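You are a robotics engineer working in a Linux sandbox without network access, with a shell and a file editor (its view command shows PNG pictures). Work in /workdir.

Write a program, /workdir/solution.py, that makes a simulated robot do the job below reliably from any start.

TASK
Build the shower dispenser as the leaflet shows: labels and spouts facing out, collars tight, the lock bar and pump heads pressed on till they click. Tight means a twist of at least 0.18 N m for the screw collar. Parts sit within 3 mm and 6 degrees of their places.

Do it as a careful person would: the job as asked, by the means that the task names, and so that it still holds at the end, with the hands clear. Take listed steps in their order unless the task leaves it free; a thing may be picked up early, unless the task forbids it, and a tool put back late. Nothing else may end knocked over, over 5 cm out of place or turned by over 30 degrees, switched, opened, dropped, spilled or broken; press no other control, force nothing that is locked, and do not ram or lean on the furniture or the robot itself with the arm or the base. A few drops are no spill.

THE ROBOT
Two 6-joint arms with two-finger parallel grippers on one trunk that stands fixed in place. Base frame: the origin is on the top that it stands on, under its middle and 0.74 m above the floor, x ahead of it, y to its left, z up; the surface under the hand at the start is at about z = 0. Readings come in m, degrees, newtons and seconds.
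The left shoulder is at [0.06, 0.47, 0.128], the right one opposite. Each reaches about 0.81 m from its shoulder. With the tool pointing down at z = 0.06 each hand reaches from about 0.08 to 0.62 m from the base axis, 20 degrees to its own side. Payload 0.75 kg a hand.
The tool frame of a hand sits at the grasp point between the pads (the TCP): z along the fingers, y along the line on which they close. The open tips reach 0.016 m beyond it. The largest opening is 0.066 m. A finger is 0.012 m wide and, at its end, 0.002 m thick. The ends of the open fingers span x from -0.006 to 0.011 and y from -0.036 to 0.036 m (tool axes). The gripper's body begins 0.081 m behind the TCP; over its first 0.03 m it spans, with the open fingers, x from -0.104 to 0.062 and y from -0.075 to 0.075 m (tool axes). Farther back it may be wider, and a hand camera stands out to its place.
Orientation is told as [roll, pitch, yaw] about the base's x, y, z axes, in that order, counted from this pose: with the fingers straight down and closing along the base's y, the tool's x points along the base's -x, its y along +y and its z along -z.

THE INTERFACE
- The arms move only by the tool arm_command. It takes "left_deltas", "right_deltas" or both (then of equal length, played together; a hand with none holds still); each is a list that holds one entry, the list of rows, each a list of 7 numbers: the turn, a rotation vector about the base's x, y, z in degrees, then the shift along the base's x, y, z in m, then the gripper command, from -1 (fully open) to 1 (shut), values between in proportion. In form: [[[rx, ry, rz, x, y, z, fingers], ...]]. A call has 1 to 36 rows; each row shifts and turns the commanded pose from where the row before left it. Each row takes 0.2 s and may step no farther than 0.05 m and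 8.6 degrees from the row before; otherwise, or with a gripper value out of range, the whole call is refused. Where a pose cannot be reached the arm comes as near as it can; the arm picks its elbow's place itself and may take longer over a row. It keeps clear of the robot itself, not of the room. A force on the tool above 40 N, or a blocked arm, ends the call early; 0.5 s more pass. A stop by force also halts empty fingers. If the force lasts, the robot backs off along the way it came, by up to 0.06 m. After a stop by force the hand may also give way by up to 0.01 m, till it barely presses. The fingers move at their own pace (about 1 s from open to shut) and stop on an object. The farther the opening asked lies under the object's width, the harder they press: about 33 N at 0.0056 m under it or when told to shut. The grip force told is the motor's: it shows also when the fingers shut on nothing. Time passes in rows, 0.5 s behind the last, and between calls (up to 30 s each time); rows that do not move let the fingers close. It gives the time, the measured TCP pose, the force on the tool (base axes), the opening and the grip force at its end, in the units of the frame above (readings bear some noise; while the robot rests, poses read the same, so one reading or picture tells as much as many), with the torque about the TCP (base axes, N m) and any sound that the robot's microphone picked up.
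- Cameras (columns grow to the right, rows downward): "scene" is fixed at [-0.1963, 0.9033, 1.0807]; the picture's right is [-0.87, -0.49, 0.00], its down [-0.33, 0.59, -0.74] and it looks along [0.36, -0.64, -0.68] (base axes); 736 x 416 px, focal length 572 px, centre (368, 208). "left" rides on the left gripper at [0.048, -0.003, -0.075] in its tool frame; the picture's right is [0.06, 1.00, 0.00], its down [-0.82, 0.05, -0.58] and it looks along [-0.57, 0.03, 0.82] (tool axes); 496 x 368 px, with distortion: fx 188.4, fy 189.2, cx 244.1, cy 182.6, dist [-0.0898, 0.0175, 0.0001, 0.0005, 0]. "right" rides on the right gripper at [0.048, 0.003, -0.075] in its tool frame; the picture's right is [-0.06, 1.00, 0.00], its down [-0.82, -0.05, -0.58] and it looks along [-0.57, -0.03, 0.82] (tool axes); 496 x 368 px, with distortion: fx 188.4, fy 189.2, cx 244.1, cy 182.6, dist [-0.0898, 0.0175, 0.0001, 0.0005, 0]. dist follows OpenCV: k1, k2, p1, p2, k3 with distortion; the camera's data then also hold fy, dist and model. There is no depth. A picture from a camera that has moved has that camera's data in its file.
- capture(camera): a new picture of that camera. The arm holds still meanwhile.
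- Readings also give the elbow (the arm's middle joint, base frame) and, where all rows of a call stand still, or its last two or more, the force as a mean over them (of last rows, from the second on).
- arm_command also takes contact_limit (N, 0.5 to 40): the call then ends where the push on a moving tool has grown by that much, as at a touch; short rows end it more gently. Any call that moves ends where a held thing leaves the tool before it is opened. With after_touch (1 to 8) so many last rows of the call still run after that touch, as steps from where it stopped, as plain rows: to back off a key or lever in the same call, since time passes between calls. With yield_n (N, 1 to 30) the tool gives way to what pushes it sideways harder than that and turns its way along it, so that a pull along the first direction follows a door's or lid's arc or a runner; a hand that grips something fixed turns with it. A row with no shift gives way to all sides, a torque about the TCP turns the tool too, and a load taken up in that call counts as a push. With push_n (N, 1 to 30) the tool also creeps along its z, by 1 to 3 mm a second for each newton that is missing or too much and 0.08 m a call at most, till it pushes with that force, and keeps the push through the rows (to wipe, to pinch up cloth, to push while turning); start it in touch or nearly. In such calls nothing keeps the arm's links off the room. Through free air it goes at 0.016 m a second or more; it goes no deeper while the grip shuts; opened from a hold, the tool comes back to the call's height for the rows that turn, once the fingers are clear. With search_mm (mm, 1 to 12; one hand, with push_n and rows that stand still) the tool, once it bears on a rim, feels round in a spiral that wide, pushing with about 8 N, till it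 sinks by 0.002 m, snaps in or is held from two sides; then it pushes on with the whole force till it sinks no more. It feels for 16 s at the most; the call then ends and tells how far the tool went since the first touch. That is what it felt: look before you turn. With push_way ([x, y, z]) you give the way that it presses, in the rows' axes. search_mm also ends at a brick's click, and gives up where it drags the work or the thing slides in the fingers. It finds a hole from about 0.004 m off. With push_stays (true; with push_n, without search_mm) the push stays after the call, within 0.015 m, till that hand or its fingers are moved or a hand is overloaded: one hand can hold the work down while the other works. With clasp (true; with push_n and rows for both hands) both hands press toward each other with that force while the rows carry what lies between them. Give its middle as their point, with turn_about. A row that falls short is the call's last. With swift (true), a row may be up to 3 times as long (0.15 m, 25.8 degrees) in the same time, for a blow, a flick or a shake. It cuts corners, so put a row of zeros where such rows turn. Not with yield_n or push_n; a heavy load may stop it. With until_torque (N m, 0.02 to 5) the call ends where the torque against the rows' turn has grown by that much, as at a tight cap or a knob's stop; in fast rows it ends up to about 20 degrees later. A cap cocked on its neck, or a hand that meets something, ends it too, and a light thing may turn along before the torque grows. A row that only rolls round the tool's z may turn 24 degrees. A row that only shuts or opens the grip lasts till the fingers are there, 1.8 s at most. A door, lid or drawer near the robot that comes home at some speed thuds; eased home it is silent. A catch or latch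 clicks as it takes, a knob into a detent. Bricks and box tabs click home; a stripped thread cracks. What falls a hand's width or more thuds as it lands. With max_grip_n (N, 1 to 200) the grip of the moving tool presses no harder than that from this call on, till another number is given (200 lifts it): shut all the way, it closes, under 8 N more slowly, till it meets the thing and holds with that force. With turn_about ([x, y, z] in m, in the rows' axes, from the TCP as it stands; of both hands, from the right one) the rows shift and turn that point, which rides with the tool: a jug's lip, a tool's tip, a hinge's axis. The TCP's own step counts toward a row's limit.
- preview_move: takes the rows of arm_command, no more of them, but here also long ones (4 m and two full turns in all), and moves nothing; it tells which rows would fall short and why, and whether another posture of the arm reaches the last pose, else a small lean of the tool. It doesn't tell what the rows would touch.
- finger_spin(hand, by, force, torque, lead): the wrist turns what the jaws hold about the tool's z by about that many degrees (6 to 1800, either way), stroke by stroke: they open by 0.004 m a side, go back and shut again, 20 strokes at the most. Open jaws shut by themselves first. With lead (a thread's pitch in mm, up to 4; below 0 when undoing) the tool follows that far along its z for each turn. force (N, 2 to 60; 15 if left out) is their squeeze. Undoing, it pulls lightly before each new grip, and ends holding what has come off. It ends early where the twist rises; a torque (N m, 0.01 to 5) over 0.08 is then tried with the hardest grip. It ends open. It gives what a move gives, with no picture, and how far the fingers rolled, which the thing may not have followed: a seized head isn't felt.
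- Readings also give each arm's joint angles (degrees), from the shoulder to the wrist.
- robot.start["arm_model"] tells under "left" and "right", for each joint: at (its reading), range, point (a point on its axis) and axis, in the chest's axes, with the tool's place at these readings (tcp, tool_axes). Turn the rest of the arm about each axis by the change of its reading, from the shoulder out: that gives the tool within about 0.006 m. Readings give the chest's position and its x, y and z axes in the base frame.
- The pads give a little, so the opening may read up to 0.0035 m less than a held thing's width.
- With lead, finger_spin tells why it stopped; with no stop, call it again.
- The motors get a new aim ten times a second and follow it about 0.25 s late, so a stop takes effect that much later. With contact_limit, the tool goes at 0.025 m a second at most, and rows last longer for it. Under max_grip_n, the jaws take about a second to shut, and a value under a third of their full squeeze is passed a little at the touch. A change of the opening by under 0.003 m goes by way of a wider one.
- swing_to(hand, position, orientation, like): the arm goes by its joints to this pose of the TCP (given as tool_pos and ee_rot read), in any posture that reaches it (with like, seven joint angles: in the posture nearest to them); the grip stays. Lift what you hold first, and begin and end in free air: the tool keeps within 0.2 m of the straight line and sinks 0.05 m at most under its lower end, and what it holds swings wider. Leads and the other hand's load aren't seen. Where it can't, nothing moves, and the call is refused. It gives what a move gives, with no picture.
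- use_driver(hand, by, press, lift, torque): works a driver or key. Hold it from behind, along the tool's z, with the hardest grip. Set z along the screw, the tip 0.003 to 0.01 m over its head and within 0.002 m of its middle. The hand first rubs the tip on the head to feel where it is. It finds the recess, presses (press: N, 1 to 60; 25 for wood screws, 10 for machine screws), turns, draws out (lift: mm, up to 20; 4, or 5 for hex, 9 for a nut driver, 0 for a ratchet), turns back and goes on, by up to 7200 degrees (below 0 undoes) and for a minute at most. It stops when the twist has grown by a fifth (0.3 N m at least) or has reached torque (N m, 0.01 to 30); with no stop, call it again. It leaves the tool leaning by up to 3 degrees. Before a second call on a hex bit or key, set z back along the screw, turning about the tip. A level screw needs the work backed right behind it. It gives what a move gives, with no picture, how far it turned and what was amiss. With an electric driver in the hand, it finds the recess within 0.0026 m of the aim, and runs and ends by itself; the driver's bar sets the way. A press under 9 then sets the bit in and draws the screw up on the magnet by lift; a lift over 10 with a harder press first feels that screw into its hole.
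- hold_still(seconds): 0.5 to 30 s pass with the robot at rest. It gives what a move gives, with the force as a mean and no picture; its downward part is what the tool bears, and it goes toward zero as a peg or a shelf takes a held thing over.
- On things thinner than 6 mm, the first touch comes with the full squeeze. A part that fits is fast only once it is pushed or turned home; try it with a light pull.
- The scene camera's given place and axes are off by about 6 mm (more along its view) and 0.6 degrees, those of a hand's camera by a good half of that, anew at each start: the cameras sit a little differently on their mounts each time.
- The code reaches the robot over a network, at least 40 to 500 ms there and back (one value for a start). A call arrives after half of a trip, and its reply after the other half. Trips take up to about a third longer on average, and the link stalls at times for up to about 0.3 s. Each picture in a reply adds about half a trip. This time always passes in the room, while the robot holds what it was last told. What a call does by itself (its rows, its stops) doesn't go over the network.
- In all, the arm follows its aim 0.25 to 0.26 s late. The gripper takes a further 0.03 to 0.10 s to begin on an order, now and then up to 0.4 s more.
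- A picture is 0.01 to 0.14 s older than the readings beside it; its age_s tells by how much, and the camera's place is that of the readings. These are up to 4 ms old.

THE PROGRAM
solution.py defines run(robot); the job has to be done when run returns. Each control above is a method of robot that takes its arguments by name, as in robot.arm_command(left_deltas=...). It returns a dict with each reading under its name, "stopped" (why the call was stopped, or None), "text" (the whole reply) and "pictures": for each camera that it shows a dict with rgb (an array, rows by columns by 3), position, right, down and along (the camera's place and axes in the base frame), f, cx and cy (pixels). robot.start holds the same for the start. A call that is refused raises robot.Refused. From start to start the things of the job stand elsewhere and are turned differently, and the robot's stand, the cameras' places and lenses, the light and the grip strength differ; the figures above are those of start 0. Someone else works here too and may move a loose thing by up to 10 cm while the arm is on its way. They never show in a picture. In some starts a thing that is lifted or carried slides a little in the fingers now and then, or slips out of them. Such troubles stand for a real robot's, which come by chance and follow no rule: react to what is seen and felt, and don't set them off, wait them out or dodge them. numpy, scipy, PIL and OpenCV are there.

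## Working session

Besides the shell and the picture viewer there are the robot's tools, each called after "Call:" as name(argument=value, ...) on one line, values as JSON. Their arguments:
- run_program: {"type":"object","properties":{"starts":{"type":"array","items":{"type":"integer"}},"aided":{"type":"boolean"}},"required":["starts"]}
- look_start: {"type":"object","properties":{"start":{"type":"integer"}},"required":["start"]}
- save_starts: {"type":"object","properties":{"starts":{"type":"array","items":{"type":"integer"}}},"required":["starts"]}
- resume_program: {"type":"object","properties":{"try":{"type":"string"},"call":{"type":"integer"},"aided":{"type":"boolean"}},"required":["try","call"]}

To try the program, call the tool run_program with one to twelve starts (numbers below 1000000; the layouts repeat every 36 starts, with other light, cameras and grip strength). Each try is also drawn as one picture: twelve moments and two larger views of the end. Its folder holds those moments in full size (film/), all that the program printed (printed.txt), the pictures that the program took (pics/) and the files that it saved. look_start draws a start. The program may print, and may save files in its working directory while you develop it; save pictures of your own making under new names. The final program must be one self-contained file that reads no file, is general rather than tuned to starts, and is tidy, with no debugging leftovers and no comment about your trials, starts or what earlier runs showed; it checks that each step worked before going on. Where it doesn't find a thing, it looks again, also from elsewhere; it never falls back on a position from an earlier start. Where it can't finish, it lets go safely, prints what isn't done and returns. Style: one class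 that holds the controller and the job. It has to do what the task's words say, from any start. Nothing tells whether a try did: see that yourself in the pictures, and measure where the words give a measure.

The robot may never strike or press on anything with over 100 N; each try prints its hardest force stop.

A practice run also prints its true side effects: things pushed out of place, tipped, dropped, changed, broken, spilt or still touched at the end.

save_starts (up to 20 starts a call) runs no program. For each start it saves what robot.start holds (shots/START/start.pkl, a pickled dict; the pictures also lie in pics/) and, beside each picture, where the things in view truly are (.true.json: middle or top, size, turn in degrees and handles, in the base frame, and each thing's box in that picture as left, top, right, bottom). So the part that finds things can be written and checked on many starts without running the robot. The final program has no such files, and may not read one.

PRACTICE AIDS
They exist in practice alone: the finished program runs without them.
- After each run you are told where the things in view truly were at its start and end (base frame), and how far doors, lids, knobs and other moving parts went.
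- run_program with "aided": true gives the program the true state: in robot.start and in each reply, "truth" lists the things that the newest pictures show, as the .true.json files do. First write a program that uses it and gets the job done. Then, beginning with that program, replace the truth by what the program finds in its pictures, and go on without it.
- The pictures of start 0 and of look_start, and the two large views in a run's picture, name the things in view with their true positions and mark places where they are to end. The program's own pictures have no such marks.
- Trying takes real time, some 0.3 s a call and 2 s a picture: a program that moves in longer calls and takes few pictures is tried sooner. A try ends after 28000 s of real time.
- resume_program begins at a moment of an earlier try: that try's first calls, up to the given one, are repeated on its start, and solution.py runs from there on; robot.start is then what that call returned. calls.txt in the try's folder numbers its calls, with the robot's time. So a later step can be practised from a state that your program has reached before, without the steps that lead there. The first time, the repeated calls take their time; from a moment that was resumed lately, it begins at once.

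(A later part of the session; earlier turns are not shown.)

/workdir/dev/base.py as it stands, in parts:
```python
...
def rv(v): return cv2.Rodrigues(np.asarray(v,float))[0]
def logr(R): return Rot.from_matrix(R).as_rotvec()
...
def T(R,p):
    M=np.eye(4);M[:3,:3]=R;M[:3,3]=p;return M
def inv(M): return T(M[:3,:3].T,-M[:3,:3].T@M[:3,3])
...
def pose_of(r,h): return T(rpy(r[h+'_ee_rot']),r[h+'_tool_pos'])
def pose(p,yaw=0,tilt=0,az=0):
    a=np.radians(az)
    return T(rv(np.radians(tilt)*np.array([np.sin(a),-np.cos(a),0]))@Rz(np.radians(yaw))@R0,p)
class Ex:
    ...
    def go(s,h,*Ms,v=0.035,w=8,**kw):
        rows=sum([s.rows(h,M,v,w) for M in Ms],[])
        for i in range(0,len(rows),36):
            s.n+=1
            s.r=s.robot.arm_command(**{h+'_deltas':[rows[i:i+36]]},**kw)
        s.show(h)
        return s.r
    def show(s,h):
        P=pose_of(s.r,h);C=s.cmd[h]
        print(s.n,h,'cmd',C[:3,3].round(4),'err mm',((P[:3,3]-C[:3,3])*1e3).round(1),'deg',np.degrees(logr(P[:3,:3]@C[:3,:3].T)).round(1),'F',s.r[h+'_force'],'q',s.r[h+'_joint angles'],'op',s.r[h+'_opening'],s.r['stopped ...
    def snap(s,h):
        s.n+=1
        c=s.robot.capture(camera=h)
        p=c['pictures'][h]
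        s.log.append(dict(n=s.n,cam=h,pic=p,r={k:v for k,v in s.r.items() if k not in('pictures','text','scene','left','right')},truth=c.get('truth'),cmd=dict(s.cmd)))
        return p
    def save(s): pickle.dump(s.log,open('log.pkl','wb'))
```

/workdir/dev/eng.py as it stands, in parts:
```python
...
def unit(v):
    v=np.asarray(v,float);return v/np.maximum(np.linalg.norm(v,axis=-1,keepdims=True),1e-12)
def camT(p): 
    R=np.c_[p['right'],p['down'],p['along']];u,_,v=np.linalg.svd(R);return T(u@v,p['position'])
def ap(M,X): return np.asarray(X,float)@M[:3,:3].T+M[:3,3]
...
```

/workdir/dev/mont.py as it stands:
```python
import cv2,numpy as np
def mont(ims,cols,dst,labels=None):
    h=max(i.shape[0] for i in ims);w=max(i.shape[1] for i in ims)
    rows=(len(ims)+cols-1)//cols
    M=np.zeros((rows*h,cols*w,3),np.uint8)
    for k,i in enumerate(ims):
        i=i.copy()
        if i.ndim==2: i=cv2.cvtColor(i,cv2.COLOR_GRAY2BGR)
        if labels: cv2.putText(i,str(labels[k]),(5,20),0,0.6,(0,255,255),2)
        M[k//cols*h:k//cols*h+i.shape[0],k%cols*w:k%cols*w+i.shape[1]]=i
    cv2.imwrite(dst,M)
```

View /workdir/v/a.png

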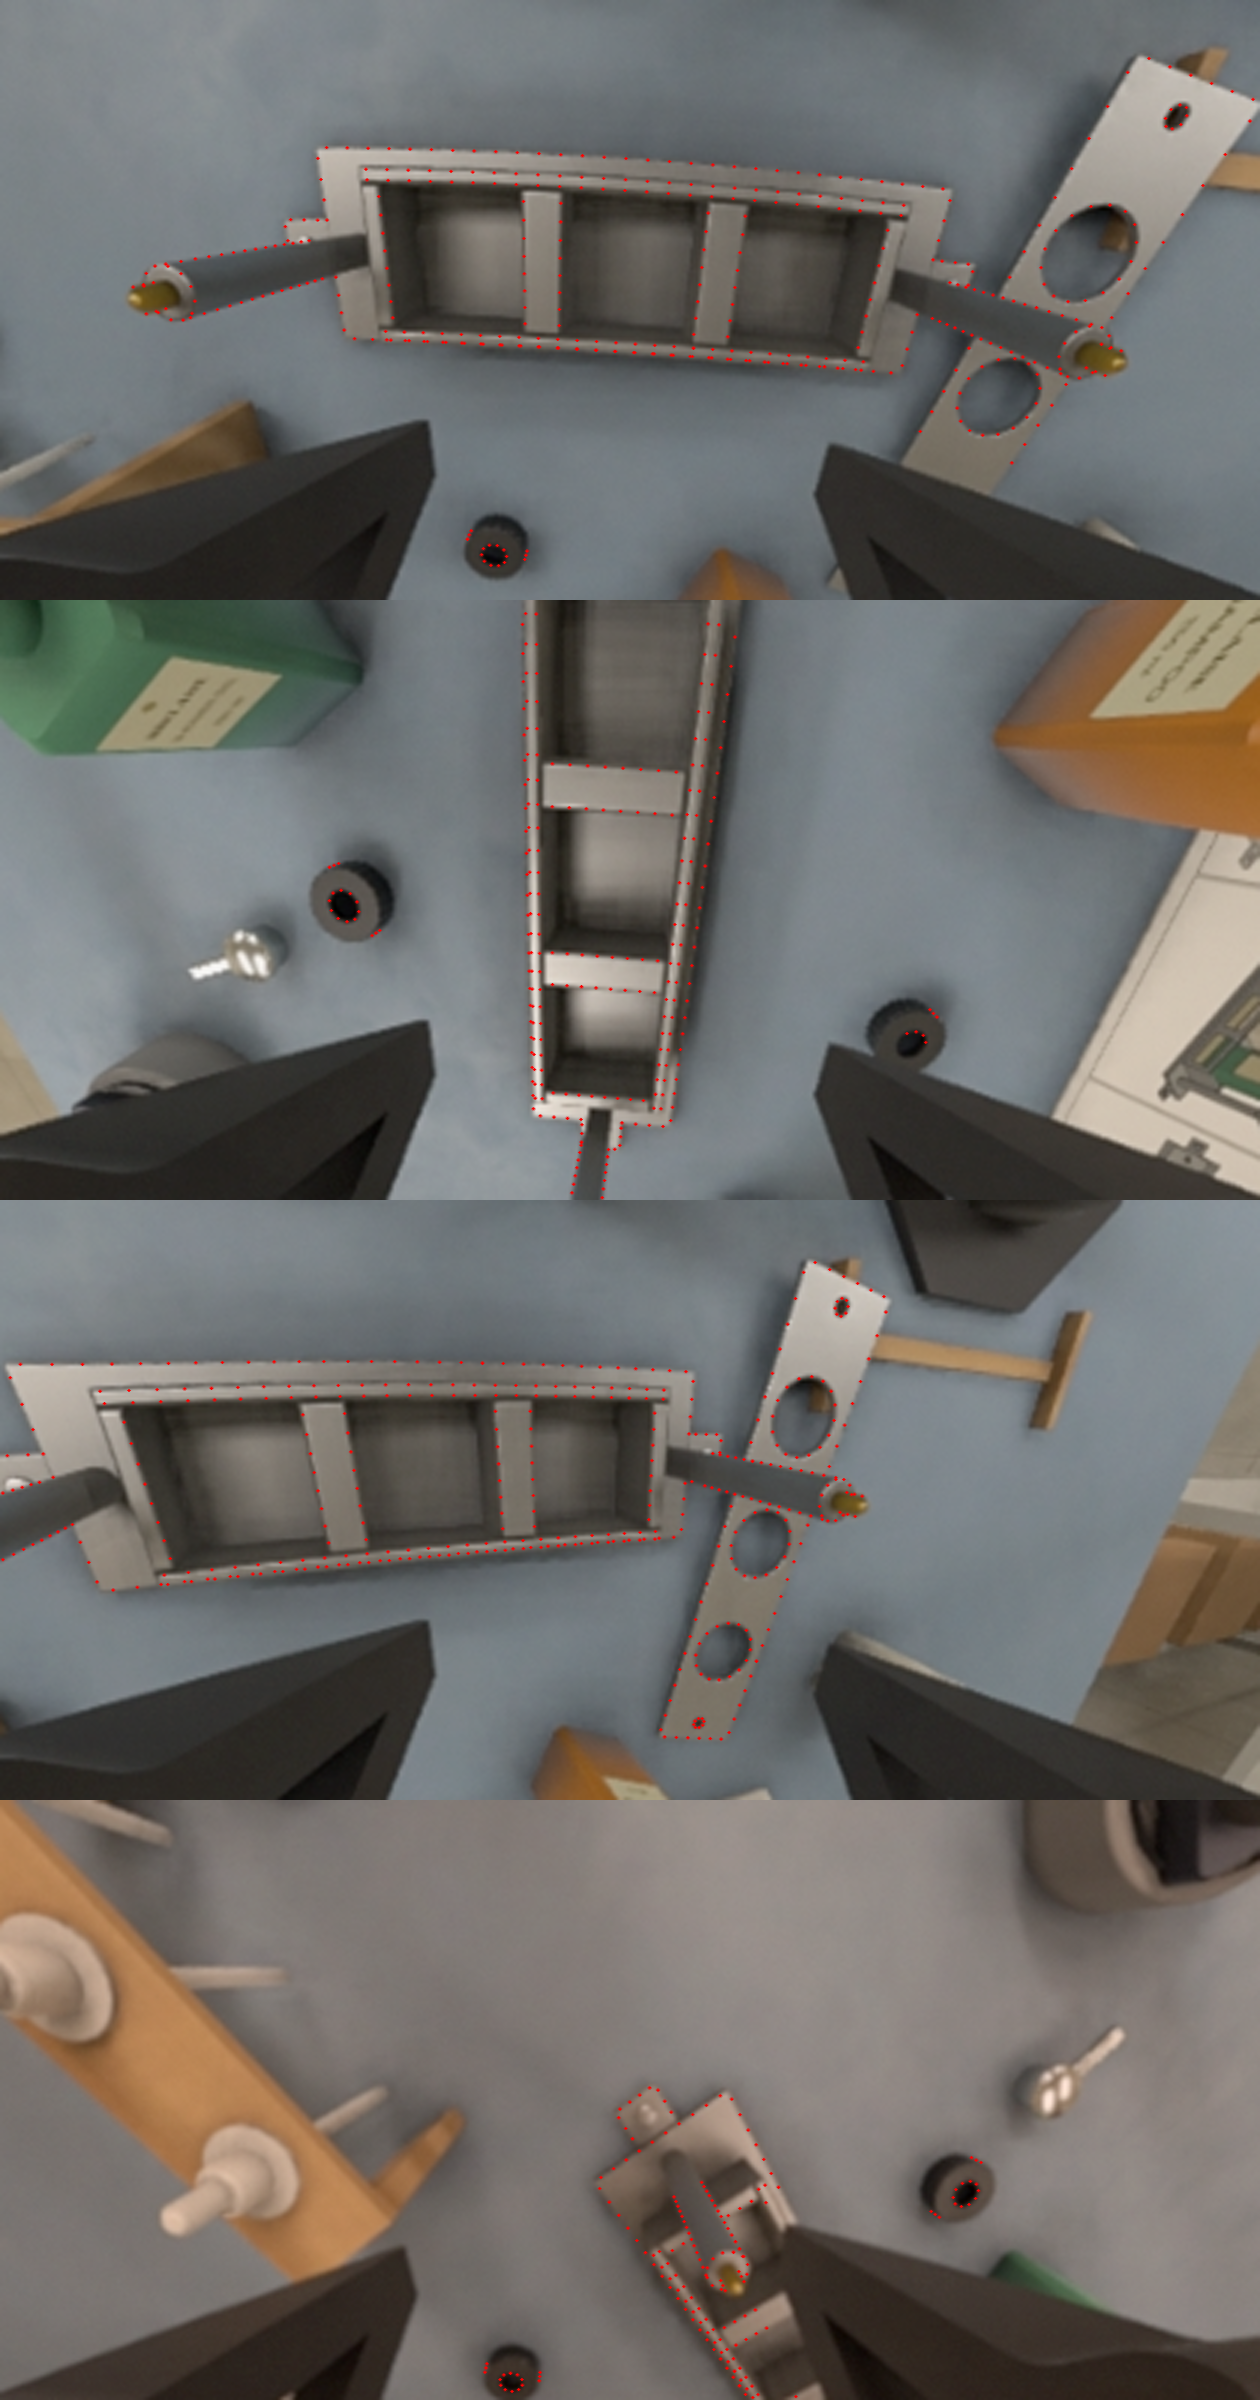

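```bash
cd /workdir; cat > dev/kin.py <<'E'
from eng import *
class Kin:
    def __init__(s,m,chest=(0,0,.128)):
        k=[0,1,3,4,5,6];s.at=np.radians(np.array(m['at'])[k]);s.ax=unit(np.array(m['axis'])[k]);s.pt=np.array(m['point'])[k]+chest
        R=np.array(m['tool_axes']).T;u,_,v=np.linalg.svd(R);s.M=T(u@v,np.array(m['tcp'])+chest)
    def fk(s,q,full=False):
        M=np.eye(4);A=[];P=[]
        for a,p,d in zip(s.ax,s.pt,q-s.at):
            A.append(M[:3,:3]@a);P.append(ap(M,p));R=rv(a*d);M=M@T(R,p-R@p)
        return (M@s.M,np.array(A),np.array(P)) if full else M@s.M
    def ik(s,M,q):
        for _ in range(8):
            F,A,P=s.fk(q,True);J=np.r_[A.T,np.cross(A,F[:3,3]-P).T]
            q=q+np.linalg.solve(J,np.r_[logr(M[:3,:3]@F[:3,:3].T),(M-F)[:3,3]])
        return q
def qof(r,h): return np.radians(np.array(r[h+'_joint angles'])[[0,1,3,4,5,6]])
E
cat > dev/k1.py <<'E'
from kin import *
np.set_printoptions(suppress=True,linewidth=200)
L=pickle.load(open('runs/005_start0/log.pkl','rb'));Cs,S,G=pickle.load(open('v/C2.pkl','rb'));st=pickle.load(open('shots/0/start.pkl','rb'))
for h in('left','right'):
    K=Kin(st['arm_model'][h]);I=[i for i in Cs if L[i]['cam']==h]
    X=[inv(pose_of(L[i]['r'],h))@camT(L[i]['pic']) for i in I]
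    print('mount spread',np.std([x[:3,3] for x in X],0)*1e3,np.std([np.degrees(logr(x[:3,:3])) for x in X],0), np.mean([x[:3,3] for x in X],0))
    X=T(Rot.from_matrix([x[:3,:3] for x in X]).mean().as_matrix(),np.mean([x[:3,3] for x in X],0))
    print('fk vs read',np.abs([(K.fk(qof(L[i]['r'],h))-pose_of(L[i]['r'],h))[:3,3] for i in I]).max(0)*1e3)
    def tab(x):
        Xt=X@T(rv(x[:3]),x[3:6]);o=[]
        for i in I:
            q=qof(L[i]['r'],h);qr=K.ik(camT(L[i]['pic'])@inv(X),q);o.append((qr,K.ik(Cs[i]@inv(Xt),q)-qr))
        return np.array(o)
    def f(x):
        o=[]
        for i in I:
            q=K.ik(camT(L[i]['pic'])@inv(X),qof(L[i]['r'],h));C=K.fk(q+x[6:12])@X@T(rv(x[:3]),x[3:6]);o.append(np.r_[logr(C[:3,:3]@Cs[i][:3,:3].T)*200,(C-Cs[i])[:3,3]*1e3])
        return np.r_[np.ravel(o),x[:3]*100,x[3:6]*300]
    r=least_squares(f,np.zeros(12),loss='soft_l1');x=r.x
    print(h,'mount',np.degrees(x[:3]).round(2),(x[3:6]*1e3).round(1),'off',np.degrees(x[6:]).round(2))
    Xt=X@T(rv(x[:3]),x[3:6])
    for i,(q,dq) in zip(I,tab(x)):
        A=camT(L[i]['pic'])@inv(X);B=Cs[i]@inv(Xt)
        print(i,np.degrees(q).round(0),'dq',np.degrees(dq).round(2),'tcp',((B-A)[:3,3]*1e3).round(1),np.degrees(logr(B[:3,:3]@A[:3,:3].T)).round(2),'sd',round(np.degrees(np.sqrt(np.trace(S[i][:3,:3]))),2))
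E
python3 dev/k1.py
```

```text
mount spread [0.39857155 0.30661921 0.19293369] [0.07705786 0.06848504 0.08224992] [ 0.04782258 -0.00286091 -0.07597646]
fk vs read [0.4651482  0.44880856 0.59143739]
left mount [-0.18  0.07  0.1 ] [-1.9 -1.   5.5] off [-1.16 -0.57  0.66  3.12 -0.26 -1.32]
0 [ 53.  11.  62.   0. 107.  53.] dq [-1.1  -0.79  0.96  3.07 -0.39 -1.28] tcp [-3.8  0.7  1. ] [-1.98  2.18 -1.08] sd 0.15
1 [56.  5. 88.  0. 88. 56.] dq [-1.1  -0.56  0.65  3.09 -0.28 -1.28] tcp [-4.  -0.2  0.7] [-1.93  2.43 -0.02] sd 0.12
2 [ 50.  -6. 101.   0.  86.  50.] dq [-1.29 -0.47  0.49  3.16 -0.17 -1.52] tcp [-4.  -1.   0.4] [-2.21  2.26  0.03] sd 0.14
3 [62. 16. 73.  0. 91. 61.] dq [-1.02 -0.71  0.94  3.06 -0.44 -1.21] tcp [-3.7  0.8  0.9] [-1.7   2.54 -0.25] sd 0.12
4 [63.  0. 94.  0. 86. 63.] dq [-1.2  -0.49  0.53  3.18 -0.18 -1.4 ] tcp [-4.   0.1  0.7] [-1.62  2.73  0.02] sd 0.19
5 [51. 10. 81.  0. 89. 51.] dq [-1.05 -0.62  0.77  3.03 -0.35 -1.21] tcp [-3.8 -0.2  0.6] [-2.1   2.18 -0.1 ] sd 0.14
6 [56.  5. 88.  1. 88. 11.] dq [-1.14 -0.63  0.71  3.17 -0.3  -1.3 ] tcp [-4.1 -0.   0.9] [-2.02  2.47  0.02] sd 0.26
7 [ 56.   5.  88.   1.  88. -34.] dq [-1.18 -0.86  1.08  3.23 -0.55 -1.35] tcp [-4.5  0.7  0.6] [-2.16  2.46  0.03] sd 0.25
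8 [ 56.   5.  87.   1.  90. -79.] dq [-1.04 -0.74  0.98  3.01 -0.44 -1.23] tcp [-4.6  0.4  0.3] [-1.93  2.37 -0.04] sd 0.23
9 [  56.    5.   87.    0.   90. -123.] dq [-1.09 -0.87  1.06  3.03 -0.51 -1.25] tcp [-4.6  0.8  0.7] [-2.03  2.33 -0.04] sd 0.14
10 [ 56.   5.  87.   1.  89. -34.] dq [-1.26 -0.88  1.13  3.29 -0.6  -1.43] tcp [-4.3  0.8  0.4] [-2.2   2.51  0.01] sd 0.26
11 [57.  5. 88. -0. 87. 56.] dq [-1.12 -0.58  0.68  3.14 -0.3  -1.31] tcp [-4.1 -0.1  0.6] [-1.94  2.48 -0.01] sd 0.12
12 [ 57.   5.  88.  -1.  88. 102.] dq [-1.27 -0.48  0.5   3.21 -0.14 -1.42] tcp [-3.4  0.1  0.8] [-1.89  2.61  0.02] sd 0.18
13 [ 57.   5.  87.  -1.  89. 147.] dq [-1.26 -0.62  0.73  3.17 -0.29 -1.43] tcp [-3.6  0.6  0.4] [-1.92  2.56 -0.04] sd 0.2
14 [57.  5. 88. -0. 88. 57.] dq [-1.13 -0.63  0.73  3.11 -0.31 -1.32] tcp [-4.1  0.2  0.6] [-1.93  2.46 -0.03] sd 0.12
15 [ 57. -11. 107.   0.  59.   1.] dq [-1.25 -0.53  0.48  3.37 -0.03 -1.6 ] tcp [-2.8  1.   0.7] [-1.6   2.17  0.17] sd 0.31
17 [ 69.  -4.  99. -25.  76.  72.] dq [-0.95 -0.45  0.48  3.04 -0.11 -1.07] tcp [-4.5  2.3 -3.8] [-0.73  2.78  0.22] sd 0.16
18 [ 48.  14.  76.  19. 106.  50.] dq [-1.13 -0.59  0.76  2.98 -0.31 -1.45] tcp [-2.3 -0.7  3.8] [-2.75  2.07 -0.07] sd 0.15
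19 [ 63.  19.  69. -12. 114.  59.] dq [-1.   -0.7   0.91  3.06 -0.44 -1.11] tcp [-4.   1.3 -1.4] [-1.65  3.05 -0.2 ] sd 0.15
20 [ 57.   8.  67.  -0. 106.  57.] dq [-1.1  -0.72  0.81  3.08 -0.31 -1.3 ] tcp [-4.   0.7  1. ] [-1.88  2.37 -0.98] sd 0.16
21 [ 33.  12.  61.   0. 108.  33.] dq [-1.34 -0.52  0.67  3.22 -0.28 -1.52] tcp [-2.2 -0.1  0.6] [-2.68  1.48 -1.15] sd 0.29
22 [ 19.   2.  78.   0. 101.  19.] dq [-1.38 -0.24  0.26  3.18 -0.06 -1.55] tcp [-1.6 -1.7  0.6] [-3.02  0.91 -0.71] sd 0.29
23 [ 26. -17. 103.   0.  94.  26.] dq [-1.35 -0.34  0.27  3.1  -0.05 -1.52] tcp [-3.1 -3.5  0.6] [-2.87  1.17 -0.37] sd 0.18
24 [ 63. -10.  91.  -0.  99.  63.] dq [-1.23 -0.47  0.39  3.15 -0.   -1.38] tcp [-4.9 -0.1  0.7] [-1.55  2.69 -0.64] sd 0.18
25 [ 66.  37.  36.  -0. 107.  66.] dq [-1.06 -1.33  2.1   3.17 -0.97 -1.22] tcp [-2.2  2.2  1.6] [-1.46  2.67 -1.06] sd 0.16
27 [34. 17. 75.  1. 88.  8.] dq [-1.17 -0.42  0.61  3.1  -0.36 -1.28] tcp [-2.  -0.8  0.5] [-2.74  1.51  0.06] sd 0.24
28 [ 27.  -9. 105.   1.  85. -63.] dq [-1.31 -0.52  0.59  3.11 -0.26 -1.44] tcp [-3.4 -2.7  0.2] [-2.93  1.13  0.24] sd 0.26
29 [ 16. -19.  96.   1. 103.  16.] dq [-1.59 -0.29  0.22  3.17 -0.03 -1.74] tcp [-2.2 -3.4  0.6] [-3.05  0.66 -0.86] sd 0.19
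mount spread [0.46237825 0.35181927 0.36097882] [0.11608495 0.05502422 0.04029397] [ 0.04807715  0.00271014 -0.07599394]
fk vs read [0.44427626 0.4151673  0.41519525]
right mount [-0.29 -0.04 -0.1 ] [ 3.3  0.8 -0.2] off [-0.87 -0.26  0.33  2.28  0.04  0.21]
30 [ 50.  -1.  77.   1. 104.  50.] dq [-0.98 -0.25  0.34  2.26  0.05  0.15] tcp [-2.4 -0.1  0. ] [ 1.31  1.76 -0.59] sd 0.24
33 [ 65.  29.  50.   0. 101.  65.] dq [-0.89 -0.25  0.33  2.35  0.02  0.24] tcp [-0.9 -0.9  0.6] [ 0.9   2.13 -0.69] sd 0.16
34 [ 65.  30.  48.   1. 103.   5.] dq [-0.86 -0.58  1.02  2.19 -0.33  0.14] tcp [-1.  -1.9  0. ] [ 0.82  1.98 -0.56] sd 0.2
35 [68. 26. 57. -0. 74.  8.] dq [-0.9  -0.36  0.51  2.37 -0.05  0.18] tcp [ 0.1 -1.9  0.4] [ 0.83  2.28 -0.76] sd 0.16
36 [71. 33. 50. -0. 53.  1.] dq [-0.77 -0.27  0.37  2.27 -0.    0.29] tcp [ 1.9 -1.9  0.3] [ 0.71  2.35 -0.73] sd 0.21
37 [ 71.  35.  47.  -1.  55. -88.] dq [-0.91 -0.35  0.62  2.35 -0.32  0.09] tcp [ 3.1 -2.1  0.1] [ 0.83  2.25 -0.66] sd 0.21
38 [68. 26. 56.  2. 74. -3.] dq [-0.83 -0.35  0.47  2.29 -0.03  0.18] tcp [-0.2 -1.7  0.8] [ 0.82  2.19 -0.69] sd 0.16
40 [ 58. -12. 100.  -0.  91.  58.] dq [-1.03 -0.3   0.25  2.28  0.13  0.06] tcp [-3.2 -0.1  0.3] [ 1.16  1.96 -1.03] sd 0.29
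43 [ 58. -13. 101.   0.  91.  57.] dq [-1.03 -0.22  0.19  2.28  0.16  0.11] tcp [-3.1  0.2  0.3] [ 1.13  1.98 -1.06] sd 0.3
```

```bash
cd /workdir; python3 - <<'E'
import sys;sys.path.insert(0,'dev')
from mont import *
mont([cv2.resize(cv2.imread(f'shots/{s}/pics/000_right.png'),None,fx=.66,fy=.66,interpolation=cv2.INTER_AREA) for s in range(36)],6,'v/a.png',list(range(36)))
for s in range(36):
    o=[]
    for h in('left','right'):
        g=cv2.imread(f'shots/{s}/pics/000_{h}.png',0).astype(np.float32)
        G=lambda g:np.percentile(np.hypot(cv2.Sobel(g,5,1,0),cv2.Sobel(g,5,0,1)),99)
        n=np.median(np.abs(g-cv2.GaussianBlur(g,(0,0),1.5)))
        o.append(f'{h} sharp {G(g)/G(cv2.GaussianBlur(g,(0,0),1.5)):.2f} noise {n:.2f} mean {g.mean():.0f}')
    print(s,*o)
E
```

```text
0 left sharp 2.05 noise 0.85 mean 89 right sharp 1.56 noise 0.67 mean 85
1 left sharp 1.84 noise 0.77 mean 91 right sharp 1.60 noise 0.77 mean 98
2 left sharp 2.10 noise 0.81 mean 93 right sharp 2.10 noise 0.76 mean 93
3 left sharp 2.16 noise 0.89 mean 100 right sharp 2.11 noise 0.75 mean 81
4 left sharp 1.38 noise 0.59 mean 77 right sharp 1.70 noise 0.79 mean 83
5 left sharp 1.52 noise 0.64 mean 88 right sharp 1.68 noise 0.67 mean 86
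6 left sharp 2.03 noise 0.86 mean 96 right sharp 1.65 noise 0.63 mean 80
7 left sharp 2.24 noise 0.76 mean 77 right sharp 1.88 noise 0.73 mean 73
8 left sharp 1.54 noise 0.66 mean 96 right sharp 2.05 noise 0.79 mean 91
9 left sharp 1.43 noise 0.64 mean 86 right sharp 1.69 noise 0.69 mean 90
10 left sharp 1.67 noise 0.83 mean 102 right sharp 1.76 noise 0.69 mean 86
11 left sharp 1.78 noise 0.72 mean 84 right sharp 2.09 noise 0.92 mean 104
12 left sharp 2.30 noise 0.87 mean 109 right sharp 1.67 noise 0.74 mean 96
13 left sharp 1.79 noise 0.79 mean 115 right sharp 1.74 noise 0.67 mean 90
14 left sharp 1.56 noise 0.65 mean 108 right sharp 1.83 noise 0.70 mean 102
15 left sharp 1.45 noise 0.63 mean 78 right sharp 1.63 noise 0.67 mean 85
16 left sharp 1.73 noise 0.74 mean 83 right sharp 1.79 noise 0.68 mean 85
17 left sharp 2.21 noise 0.81 mean 89 right sharp 1.76 noise 0.62 mean 69
18 left sharp 2.08 noise 0.78 mean 87 right sharp 1.43 noise 0.66 mean 70
19 left sharp 1.61 noise 0.62 mean 86 right sharp 1.76 noise 0.70 mean 88
20 left sharp 1.76 noise 0.77 mean 85 right sharp 2.20 noise 0.77 mean 81
21 left sharp 1.94 noise 0.82 mean 110 right sharp 2.05 noise 0.81 mean 104
22 left sharp 2.23 noise 0.77 mean 76 right sharp 1.78 noise 0.63 mean 87
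23 left sharp 1.39 noise 0.63 mean 96 right sharp 2.06 noise 0.77 mean 108
24 left sharp 1.72 noise 0.79 mean 81 right sharp 1.51 noise 0.68 mean 88
25 left sharp 1.79 noise 0.66 mean 95 right sharp 1.46 noise 0.64 mean 101
26 left sharp 1.92 noise 0.70 mean 84 right sharp 1.73 noise 0.69 mean 75
27 left sharp 2.02 noise 0.91 mean 110 right sharp 1.98 noise 0.81 mean 101
28 left sharp 1.73 noise 0.64 mean 91 right sharp 1.83 noise 0.77 mean 87
29 left sharp 1.99 noise 0.73 mean 95 right sharp 1.58 noise 0.63 mean 109
30 left sharp 2.03 noise 0.74 mean 93 right sharp 2.36 noise 0.80 mean 94
31 left sharp 1.97 noise 0.82 mean 78 right sharp 1.74 noise 0.72 mean 83
32 left sharp 1.83 noise 0.71 mean 73 right sharp 1.90 noise 0.83 mean 97
33 left sharp 2.08 noise 0.79 mean 106 right sharp 2.05 noise 0.77 mean 107
34 left sharp 2.21 noise 0.77 mean 79 right sharp 1.87 noise 0.71 mean 87
35 left sharp 2.17 noise 0.80 mean 86 right sharp 2.18 noise 0.82 mean 98
```

View /workdir/v/a.png

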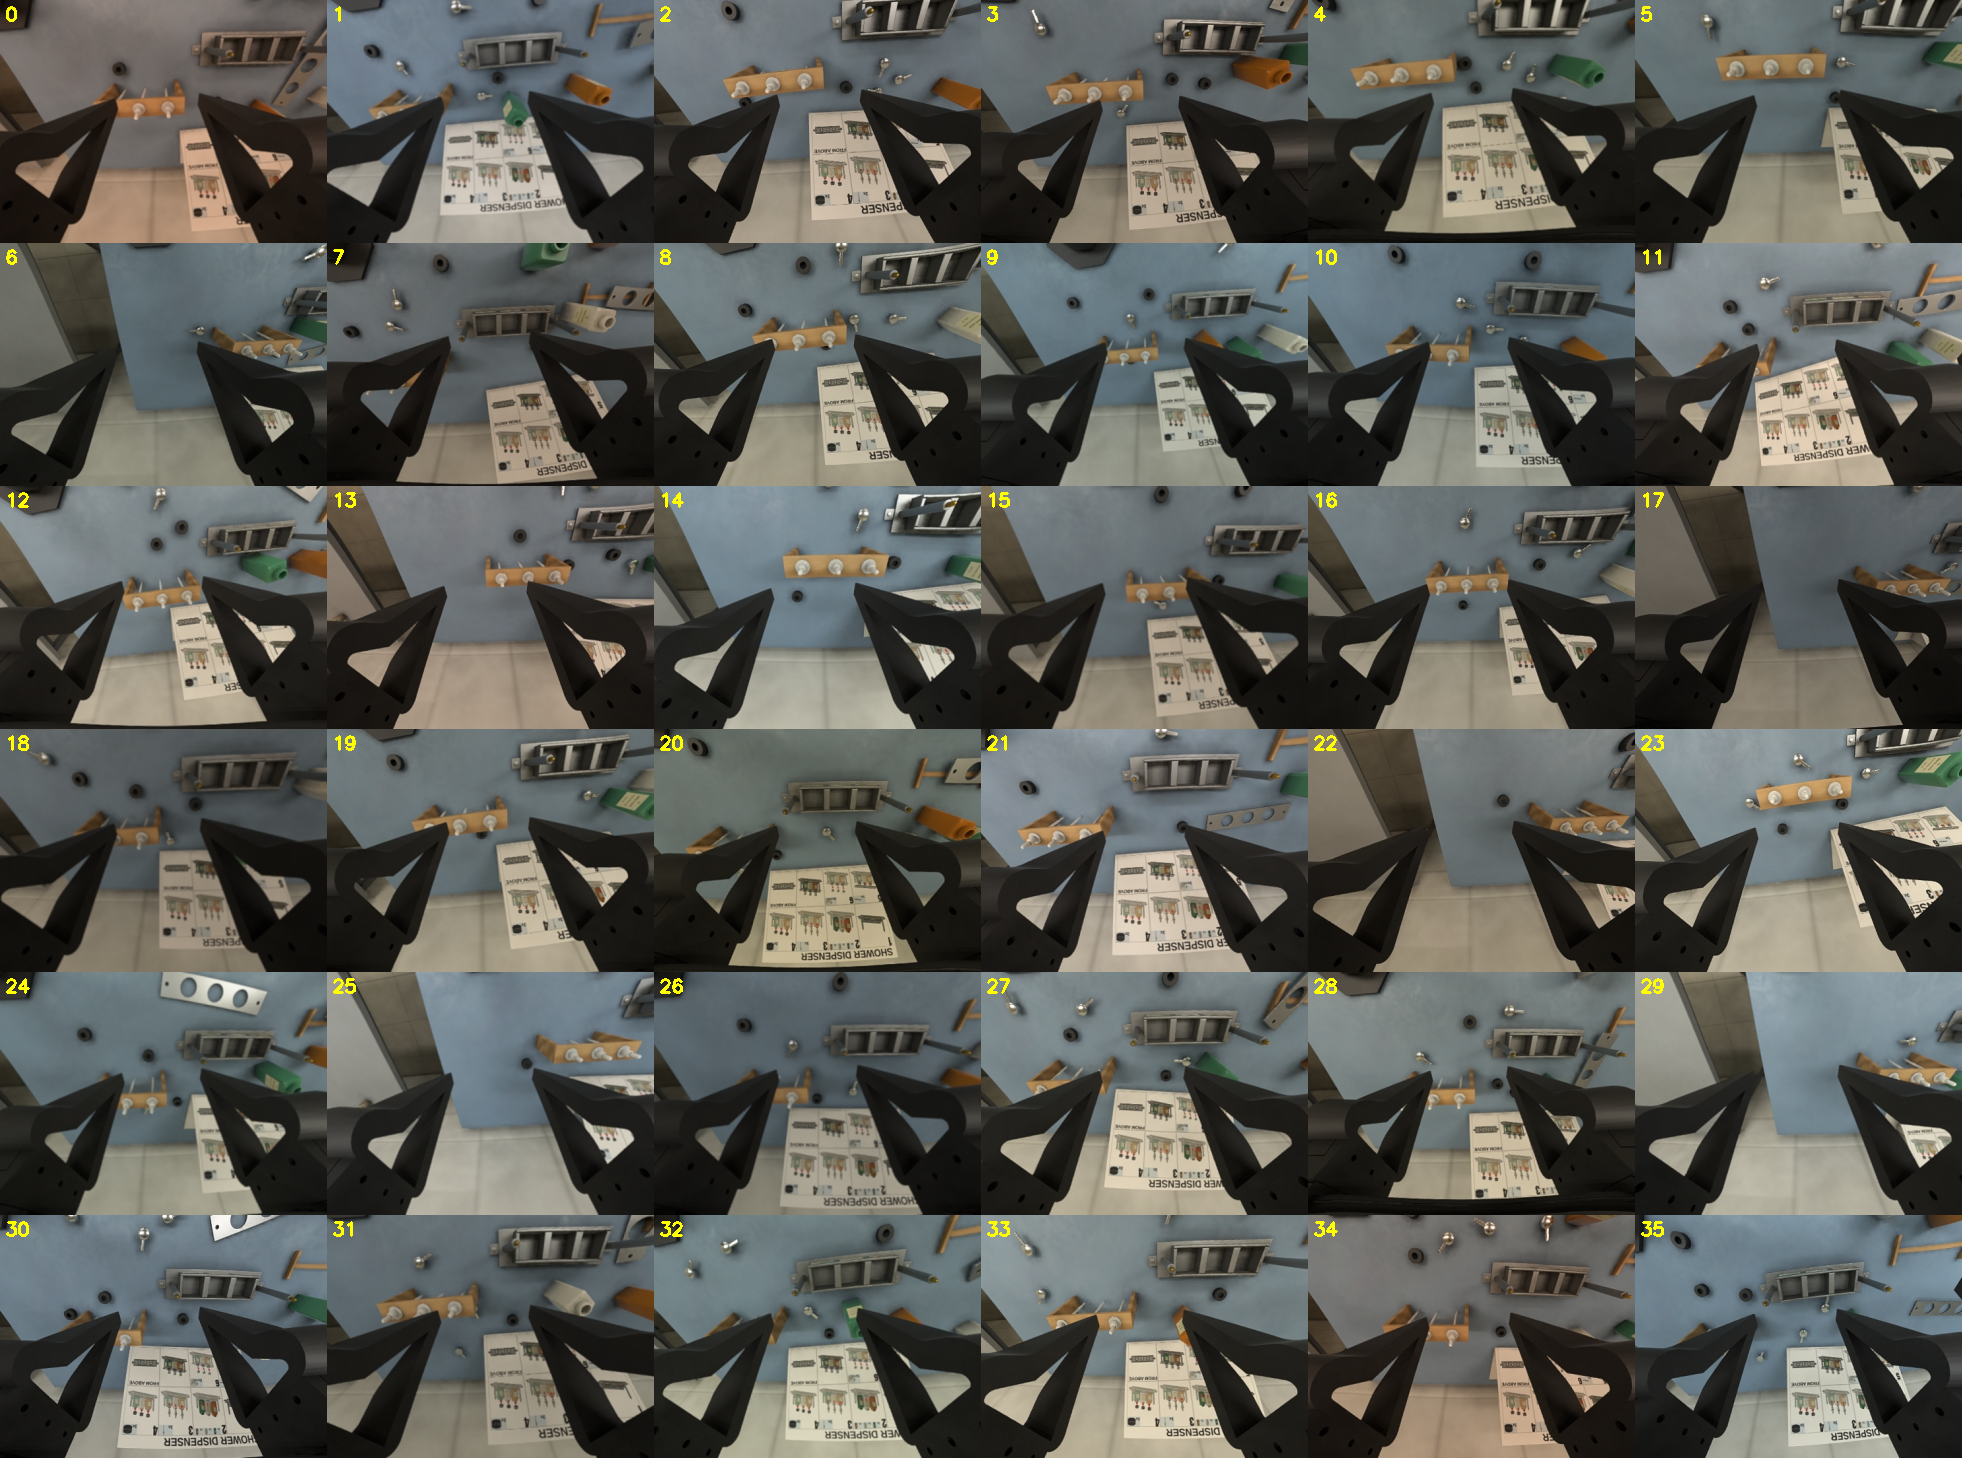

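```bash
cd /workdir; python3 - <<'E'
import json
for x in json.load(open('shots/35/pics/000_scene.true.json'))['things']: print(x['name'],x['centre'],x['yaw'])
E
cat > dev/ex2.py <<'E'
def run(robot):
    e=Ex(robot)
    def seq(h,lst):
        for p,yaw,tilt,az in lst:
            e.go(h,pose(p,yaw,tilt,az)); e.snap(h)
    def fingers(h):
        for g in(-.5,0,.5,.8,1,-1):
            e.grip[h]=g; e.n+=1; e.r=robot.arm_command(**{h+'_deltas':[[[0,0,0,0,0,0,g]]*6]}); e.show(h); e.snap(h)
    e.go('left',pose([0.32,0.42,0.30]))
    seq('right',[([0.27,0,0.22],0,0,0),([0.27,-0.06,0.22],90,0,0),([0.27,0,0.22],165,0,0),([0.27,0,0.25],0,20,180),([0.27,-0.1,0.30],90,15,90),
      ([0.395,-0.29,0.22],0,0,0),([0.395,-0.23,0.21],0,0,0),([0.395,-0.35,0.21],90,0,0),([0.395,-0.29,0.21],90,25,90),([0.37,-0.29,0.21],0,20,0),([0.33,-0.29,0.17],0,30,0),([0.30,-0.29,0.12],0,25,0),([0.27,-0.23,0.10],0,10,0),
      ([0.27,-0.29,0.23],0,0,0),([0.47,-0.29,0.23],90,0,0),([0.46,-0.29,0.23],175,0,0),([0.40,-0.10,0.23],90,0,0),
      ([0.46,-0.07,0.08],90,10,90),([0.46,-0.07,0.04],90,10,90),([0.45,-0.09,0.04],60,35,60),([0.45,-0.07,0.05],30,15,30),([0.45,-0.07,0.05],130,15,70),([0.44,-0.09,0.23],60,0,0),
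      ([0.20,-0.28,0.23],0,0,0),([0.16,-0.31,0.05],90,0,0),([0.16,-0.28,0.12],90,15,270)])
    fingers('right')
    seq('right',[([0.18,-0.2,0.25],140,15,140),([0.30,-0.42,0.30],0,0,0)])
    seq('left',[([0.27,0,0.22],0,0,0),([0.27,0.06,0.22],-90,0,0),([0.27,0,0.22],-165,0,0),([0.27,0,0.25],0,20,180),([0.27,0.1,0.30],-90,15,270),([0.42,0.11,0.18],0,0,0),([0.42,0.13,0.18],-90,0,0),([0.42,0.22,0.18],-90,15,270),
      ([0.36,0.25,0.2],-170,0,0),([0.28,0.3,0.2],-170,0,0),([0.17,0.3,0.18],-90,0,0),([0.14,0.16,0.18],-90,0,0),([0.14,0.22,0.2],-130,10,230),([0.3,0.4,0.2],-90,0,0),([0.42,0.47,0.15],0,0,0),([0.40,0.33,0.12],0,15,180)])
    fingers('left')
    seq('left',[([0.34,0.3,0.3],-90,30,270)])
    e.snap('scene')
    e.save()
E
cat dev/base.py dev/ex2.py > solution.py
```

```text
orange dispenser bottle [0.165, 0.305, 0.071] -135.0
dip tube pump [0.395, -0.23, 0.094] -90.0
white dispenser bottle [0.14, 0.16, 0.071] -31.0
dip tube pump [0.395, -0.29, 0.094] -90.0
green dispenser bottle [0.425, 0.114, 0.071] -138.0
dip tube pump [0.395, -0.35, 0.094] -90.0
screw collar [0.275, -0.32, 0.009] -115.0
pump head [0.536, -0.215, 0.011] -121.0
screw collar [0.157, -0.314, 0.009] 103.0
pump head [0.468, -0.052, 0.011] 72.0
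screw collar [0.307, -0.199, 0.009] -53.0
pump head [0.363, 0.028, 0.011] -101.0
lock bar [0.433, 0.473, 0.003] -97.0
leaflet [0.638, 0.083, 0.133] -97.0
```

Call:
run_program(starts=[35])

```text
start 35: the program ran to its end; ended at 141 s after 116 calls; force stops 2, the hardest at 47 N; side effects: none; picture: runs/006_start35/film.png
truly, at the start (base frame, m): orange dispenser bottle middle [0.165, 0.305, 0.071], turned -135.0 degrees; dip tube pump middle [0.395, -0.23, 0.094], turned -90.0 degrees; white dispenser bottle middle [0.14, 0.16, 0.071], turned -31.0 degrees; dip tube pump middle [0.395, -0.29, 0.094], turned -90.0 degrees; green dispenser bottle middle [0.425, 0.114, 0.071], turned -138.0 degrees; dip tube pump middle [0.395, -0.35, 0.094], turned -90.0 degrees; screw collar middle [0.275, -0.32, 0.009], turned -115.0 degrees; pump head middle [0.536, -0.215, 0.011], turned -121.0 degrees; screw collar middle [0.157, -0.314, 0.009], turned 103.0 degrees; pump head middle [0.468, -0.052, 0.011], turned 72.0 degrees; screw collar middle [0.307, -0.199, 0.009], turned -53.0 degrees; pump head middle [0.363, 0.028, 0.011], turned -101.0 degrees; lock bar middle [0.433, 0.473, 0.003], turned -97.0 degrees; leaflet middle [0.638, 0.083, 0.133], turned -97.0 degrees
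truly, at the end (base frame, m): orange dispenser bottle middle [0.165, 0.305, 0.071], turned -135.0 degrees; dip tube pump middle [0.397, -0.231, 0.094], turned -79.0 degrees; white dispenser bottle middle [0.14, 0.16, 0.071], turned -31.0 degrees; dip tube pump middle [0.396, -0.291, 0.094], turned -93.0 degrees; green dispenser bottle middle [0.443, 0.102, 0.071], turned -165.0 degrees; dip tube pump middle [0.395, -0.35, 0.094], turned -90.0 degrees; screw collar middle [0.275, -0.32, 0.009], turned -115.0 degrees; pump head middle [0.536, -0.215, 0.011], turned -121.0 degrees; screw collar middle [0.157, -0.314, 0.009], turned 103.0 degrees; pump head middle [0.45, -0.042, 0.011], turned 82.0 degrees; screw collar middle [0.307, -0.199, 0.009], turned -53.0 degrees; pump head middle [0.363, 0.028, 0.011], turned -101.0 degrees; lock bar middle [0.433, 0.473, 0.003], turned -97.0 degrees; leaflet middle [0.638, 0.083, 0.133], turned -97.0 degrees
, 19.7, 0.0, 81.6, 3.4, 65.0, -175.0] op 0.0658 None
86 left cmd [0.36 0.25 0.2 ] err mm [  54.5 -130.1  -61. ] deg [ -8.1 -12.1 -46.9] F [6.6, -5.5, 1.2] q [43.3, 19.5, 0.0, 81.7, 3.7, 65.0, -175.0] op 0.0658 None
88 left cmd [0.28 0.3  0.2 ] err mm [  53.8 -132.   -54.5] deg [ -7.8 -13.  -47.7] F [3.9, -4.9, 0.3] q [46.8, 2.0, 0.0, 104.9, 2.4, 58.5, -172.1] op 0.0658 None
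90 left cmd [0.17 0.3  0.18] err mm [  53.7 -127.8  -49.1] deg [ 13.4 -10.3 -48. ] F [-0.9, 4.2, -1.3] q [70.7, 0.7, 0.0, 109.8, -17.0, 72.9, -62.2] op 0.0658 None
92 left cmd [0.14 0.16 0.18] err mm [  53.4 -128.1  -51.2] deg [ 13.7 -10.3 -48.1] F [-1.2, 6.5, -1.1] q [79.9, 24.4, 0.0, 76.4, -15.8, 84.9, -56.4] op 0.0658 None
94 left cmd [0.14 0.22 0.2 ] err mm [  53.5 -132.1  -53.9] deg [ -1.1 -21.7 -45.1] F [2.1, -5.9, 0.3] q [73.6, 2.9, 0.0, 103.4, -6.7, 61.8, -100.5] op 0.0658 None
96 left cmd [0.3 0.4 0.2] err mm [  50.9 -131.3  -50.2] deg [ 12.8  -9.8 -48.2] F [-2.8, 3.5, -2.0] q [43.0, -2.6, 0.0, 109.7, -15.9, 68.4, -90.2] op 0.0658 None
98 left cmd [0.42 0.47 0.15] err mm [  50.5 -131.7  -50.6] deg [ 10.8  13.5 -48.3] F [-6.2, 2.7, 0.5] q [22.7, 25.9, 0.0, 79.8, -10.8, 87.3, -24.2] op 0.0658 None
100 left cmd [0.4  0.33 0.12] err mm [  51.7 -130.3  -51.8] deg [ -1.7  13.5 -49.1] F [-8.9, 6.1, -0.7] q [34.6, 50.2, 0.0, 45.3, -0.2, 111.7, -15.6] op 0.0658 None
102 left cmd [0.4  0.33 0.12] err mm [  52.5 -131.   -52.1] deg [ -1.8  13.6 -49. ] F [1.7, -0.9, 1.6] q [34.6, 50.6, 0.0, 44.6, 0.0, 112.0, -15.6] op 0.05 None
104 left cmd [0.4  0.33 0.12] err mm [  52.3 -130.8  -52.2] deg [ -1.8  13.7 -49. ] F [-4.3, 3.0, -0.2] q [34.6, 50.6, 0.0, 44.6, 0.0, 112.1, -15.6] op 0.0332 None
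106 left cmd [0.4  0.33 0.12] err mm [  52.1 -130.5  -53.2] deg [ -1.7  13.8 -49. ] F [3.9, -2.5, 1.0] q [34.6, 50.6, 0.0, 44.8, -0.1, 111.9, -15.6] op 0.017 None
108 left cmd [0.4  0.33 0.12] err mm [  51.9 -130.8  -53.3] deg [ -1.8  13.8 -49.1] F [-1.7, 1.8, -0.8] q [34.7, 50.6, 0.0, 44.8, 0.0, 112.0, -15.6] op 0.0061 None
110 left cmd [0.4  0.33 0.12] err mm [  52.2 -130.6  -53.2] deg [ -1.7  13.8 -49. ] F [-7.3, 5.1, -1.5] q [34.7, 50.6, 0.0, 44.7, -0.2, 112.0, -15.6] op 0.0002 None
112 left cmd [0.4  0.33 0.12] err mm [  52.  -130.9  -53.2] deg [ -1.7  13.8 -49.1] F [-0.8, 1.4, 0.1] q [34.7, 50.7, 0.0, 44.7, -0.1, 112.0, -15.6] op 0.0662 None
114 left cmd [0.34 0.3  0.3 ] err mm [  56.  -134.1  -58.4] deg [ 13.6 -31.5 -36.4] F [5.7, -4.2, 2.1] q [38.9, 2.5, 0.0, 88.0, 8.2, 65.9, -97.0] op 0.0662 None
```

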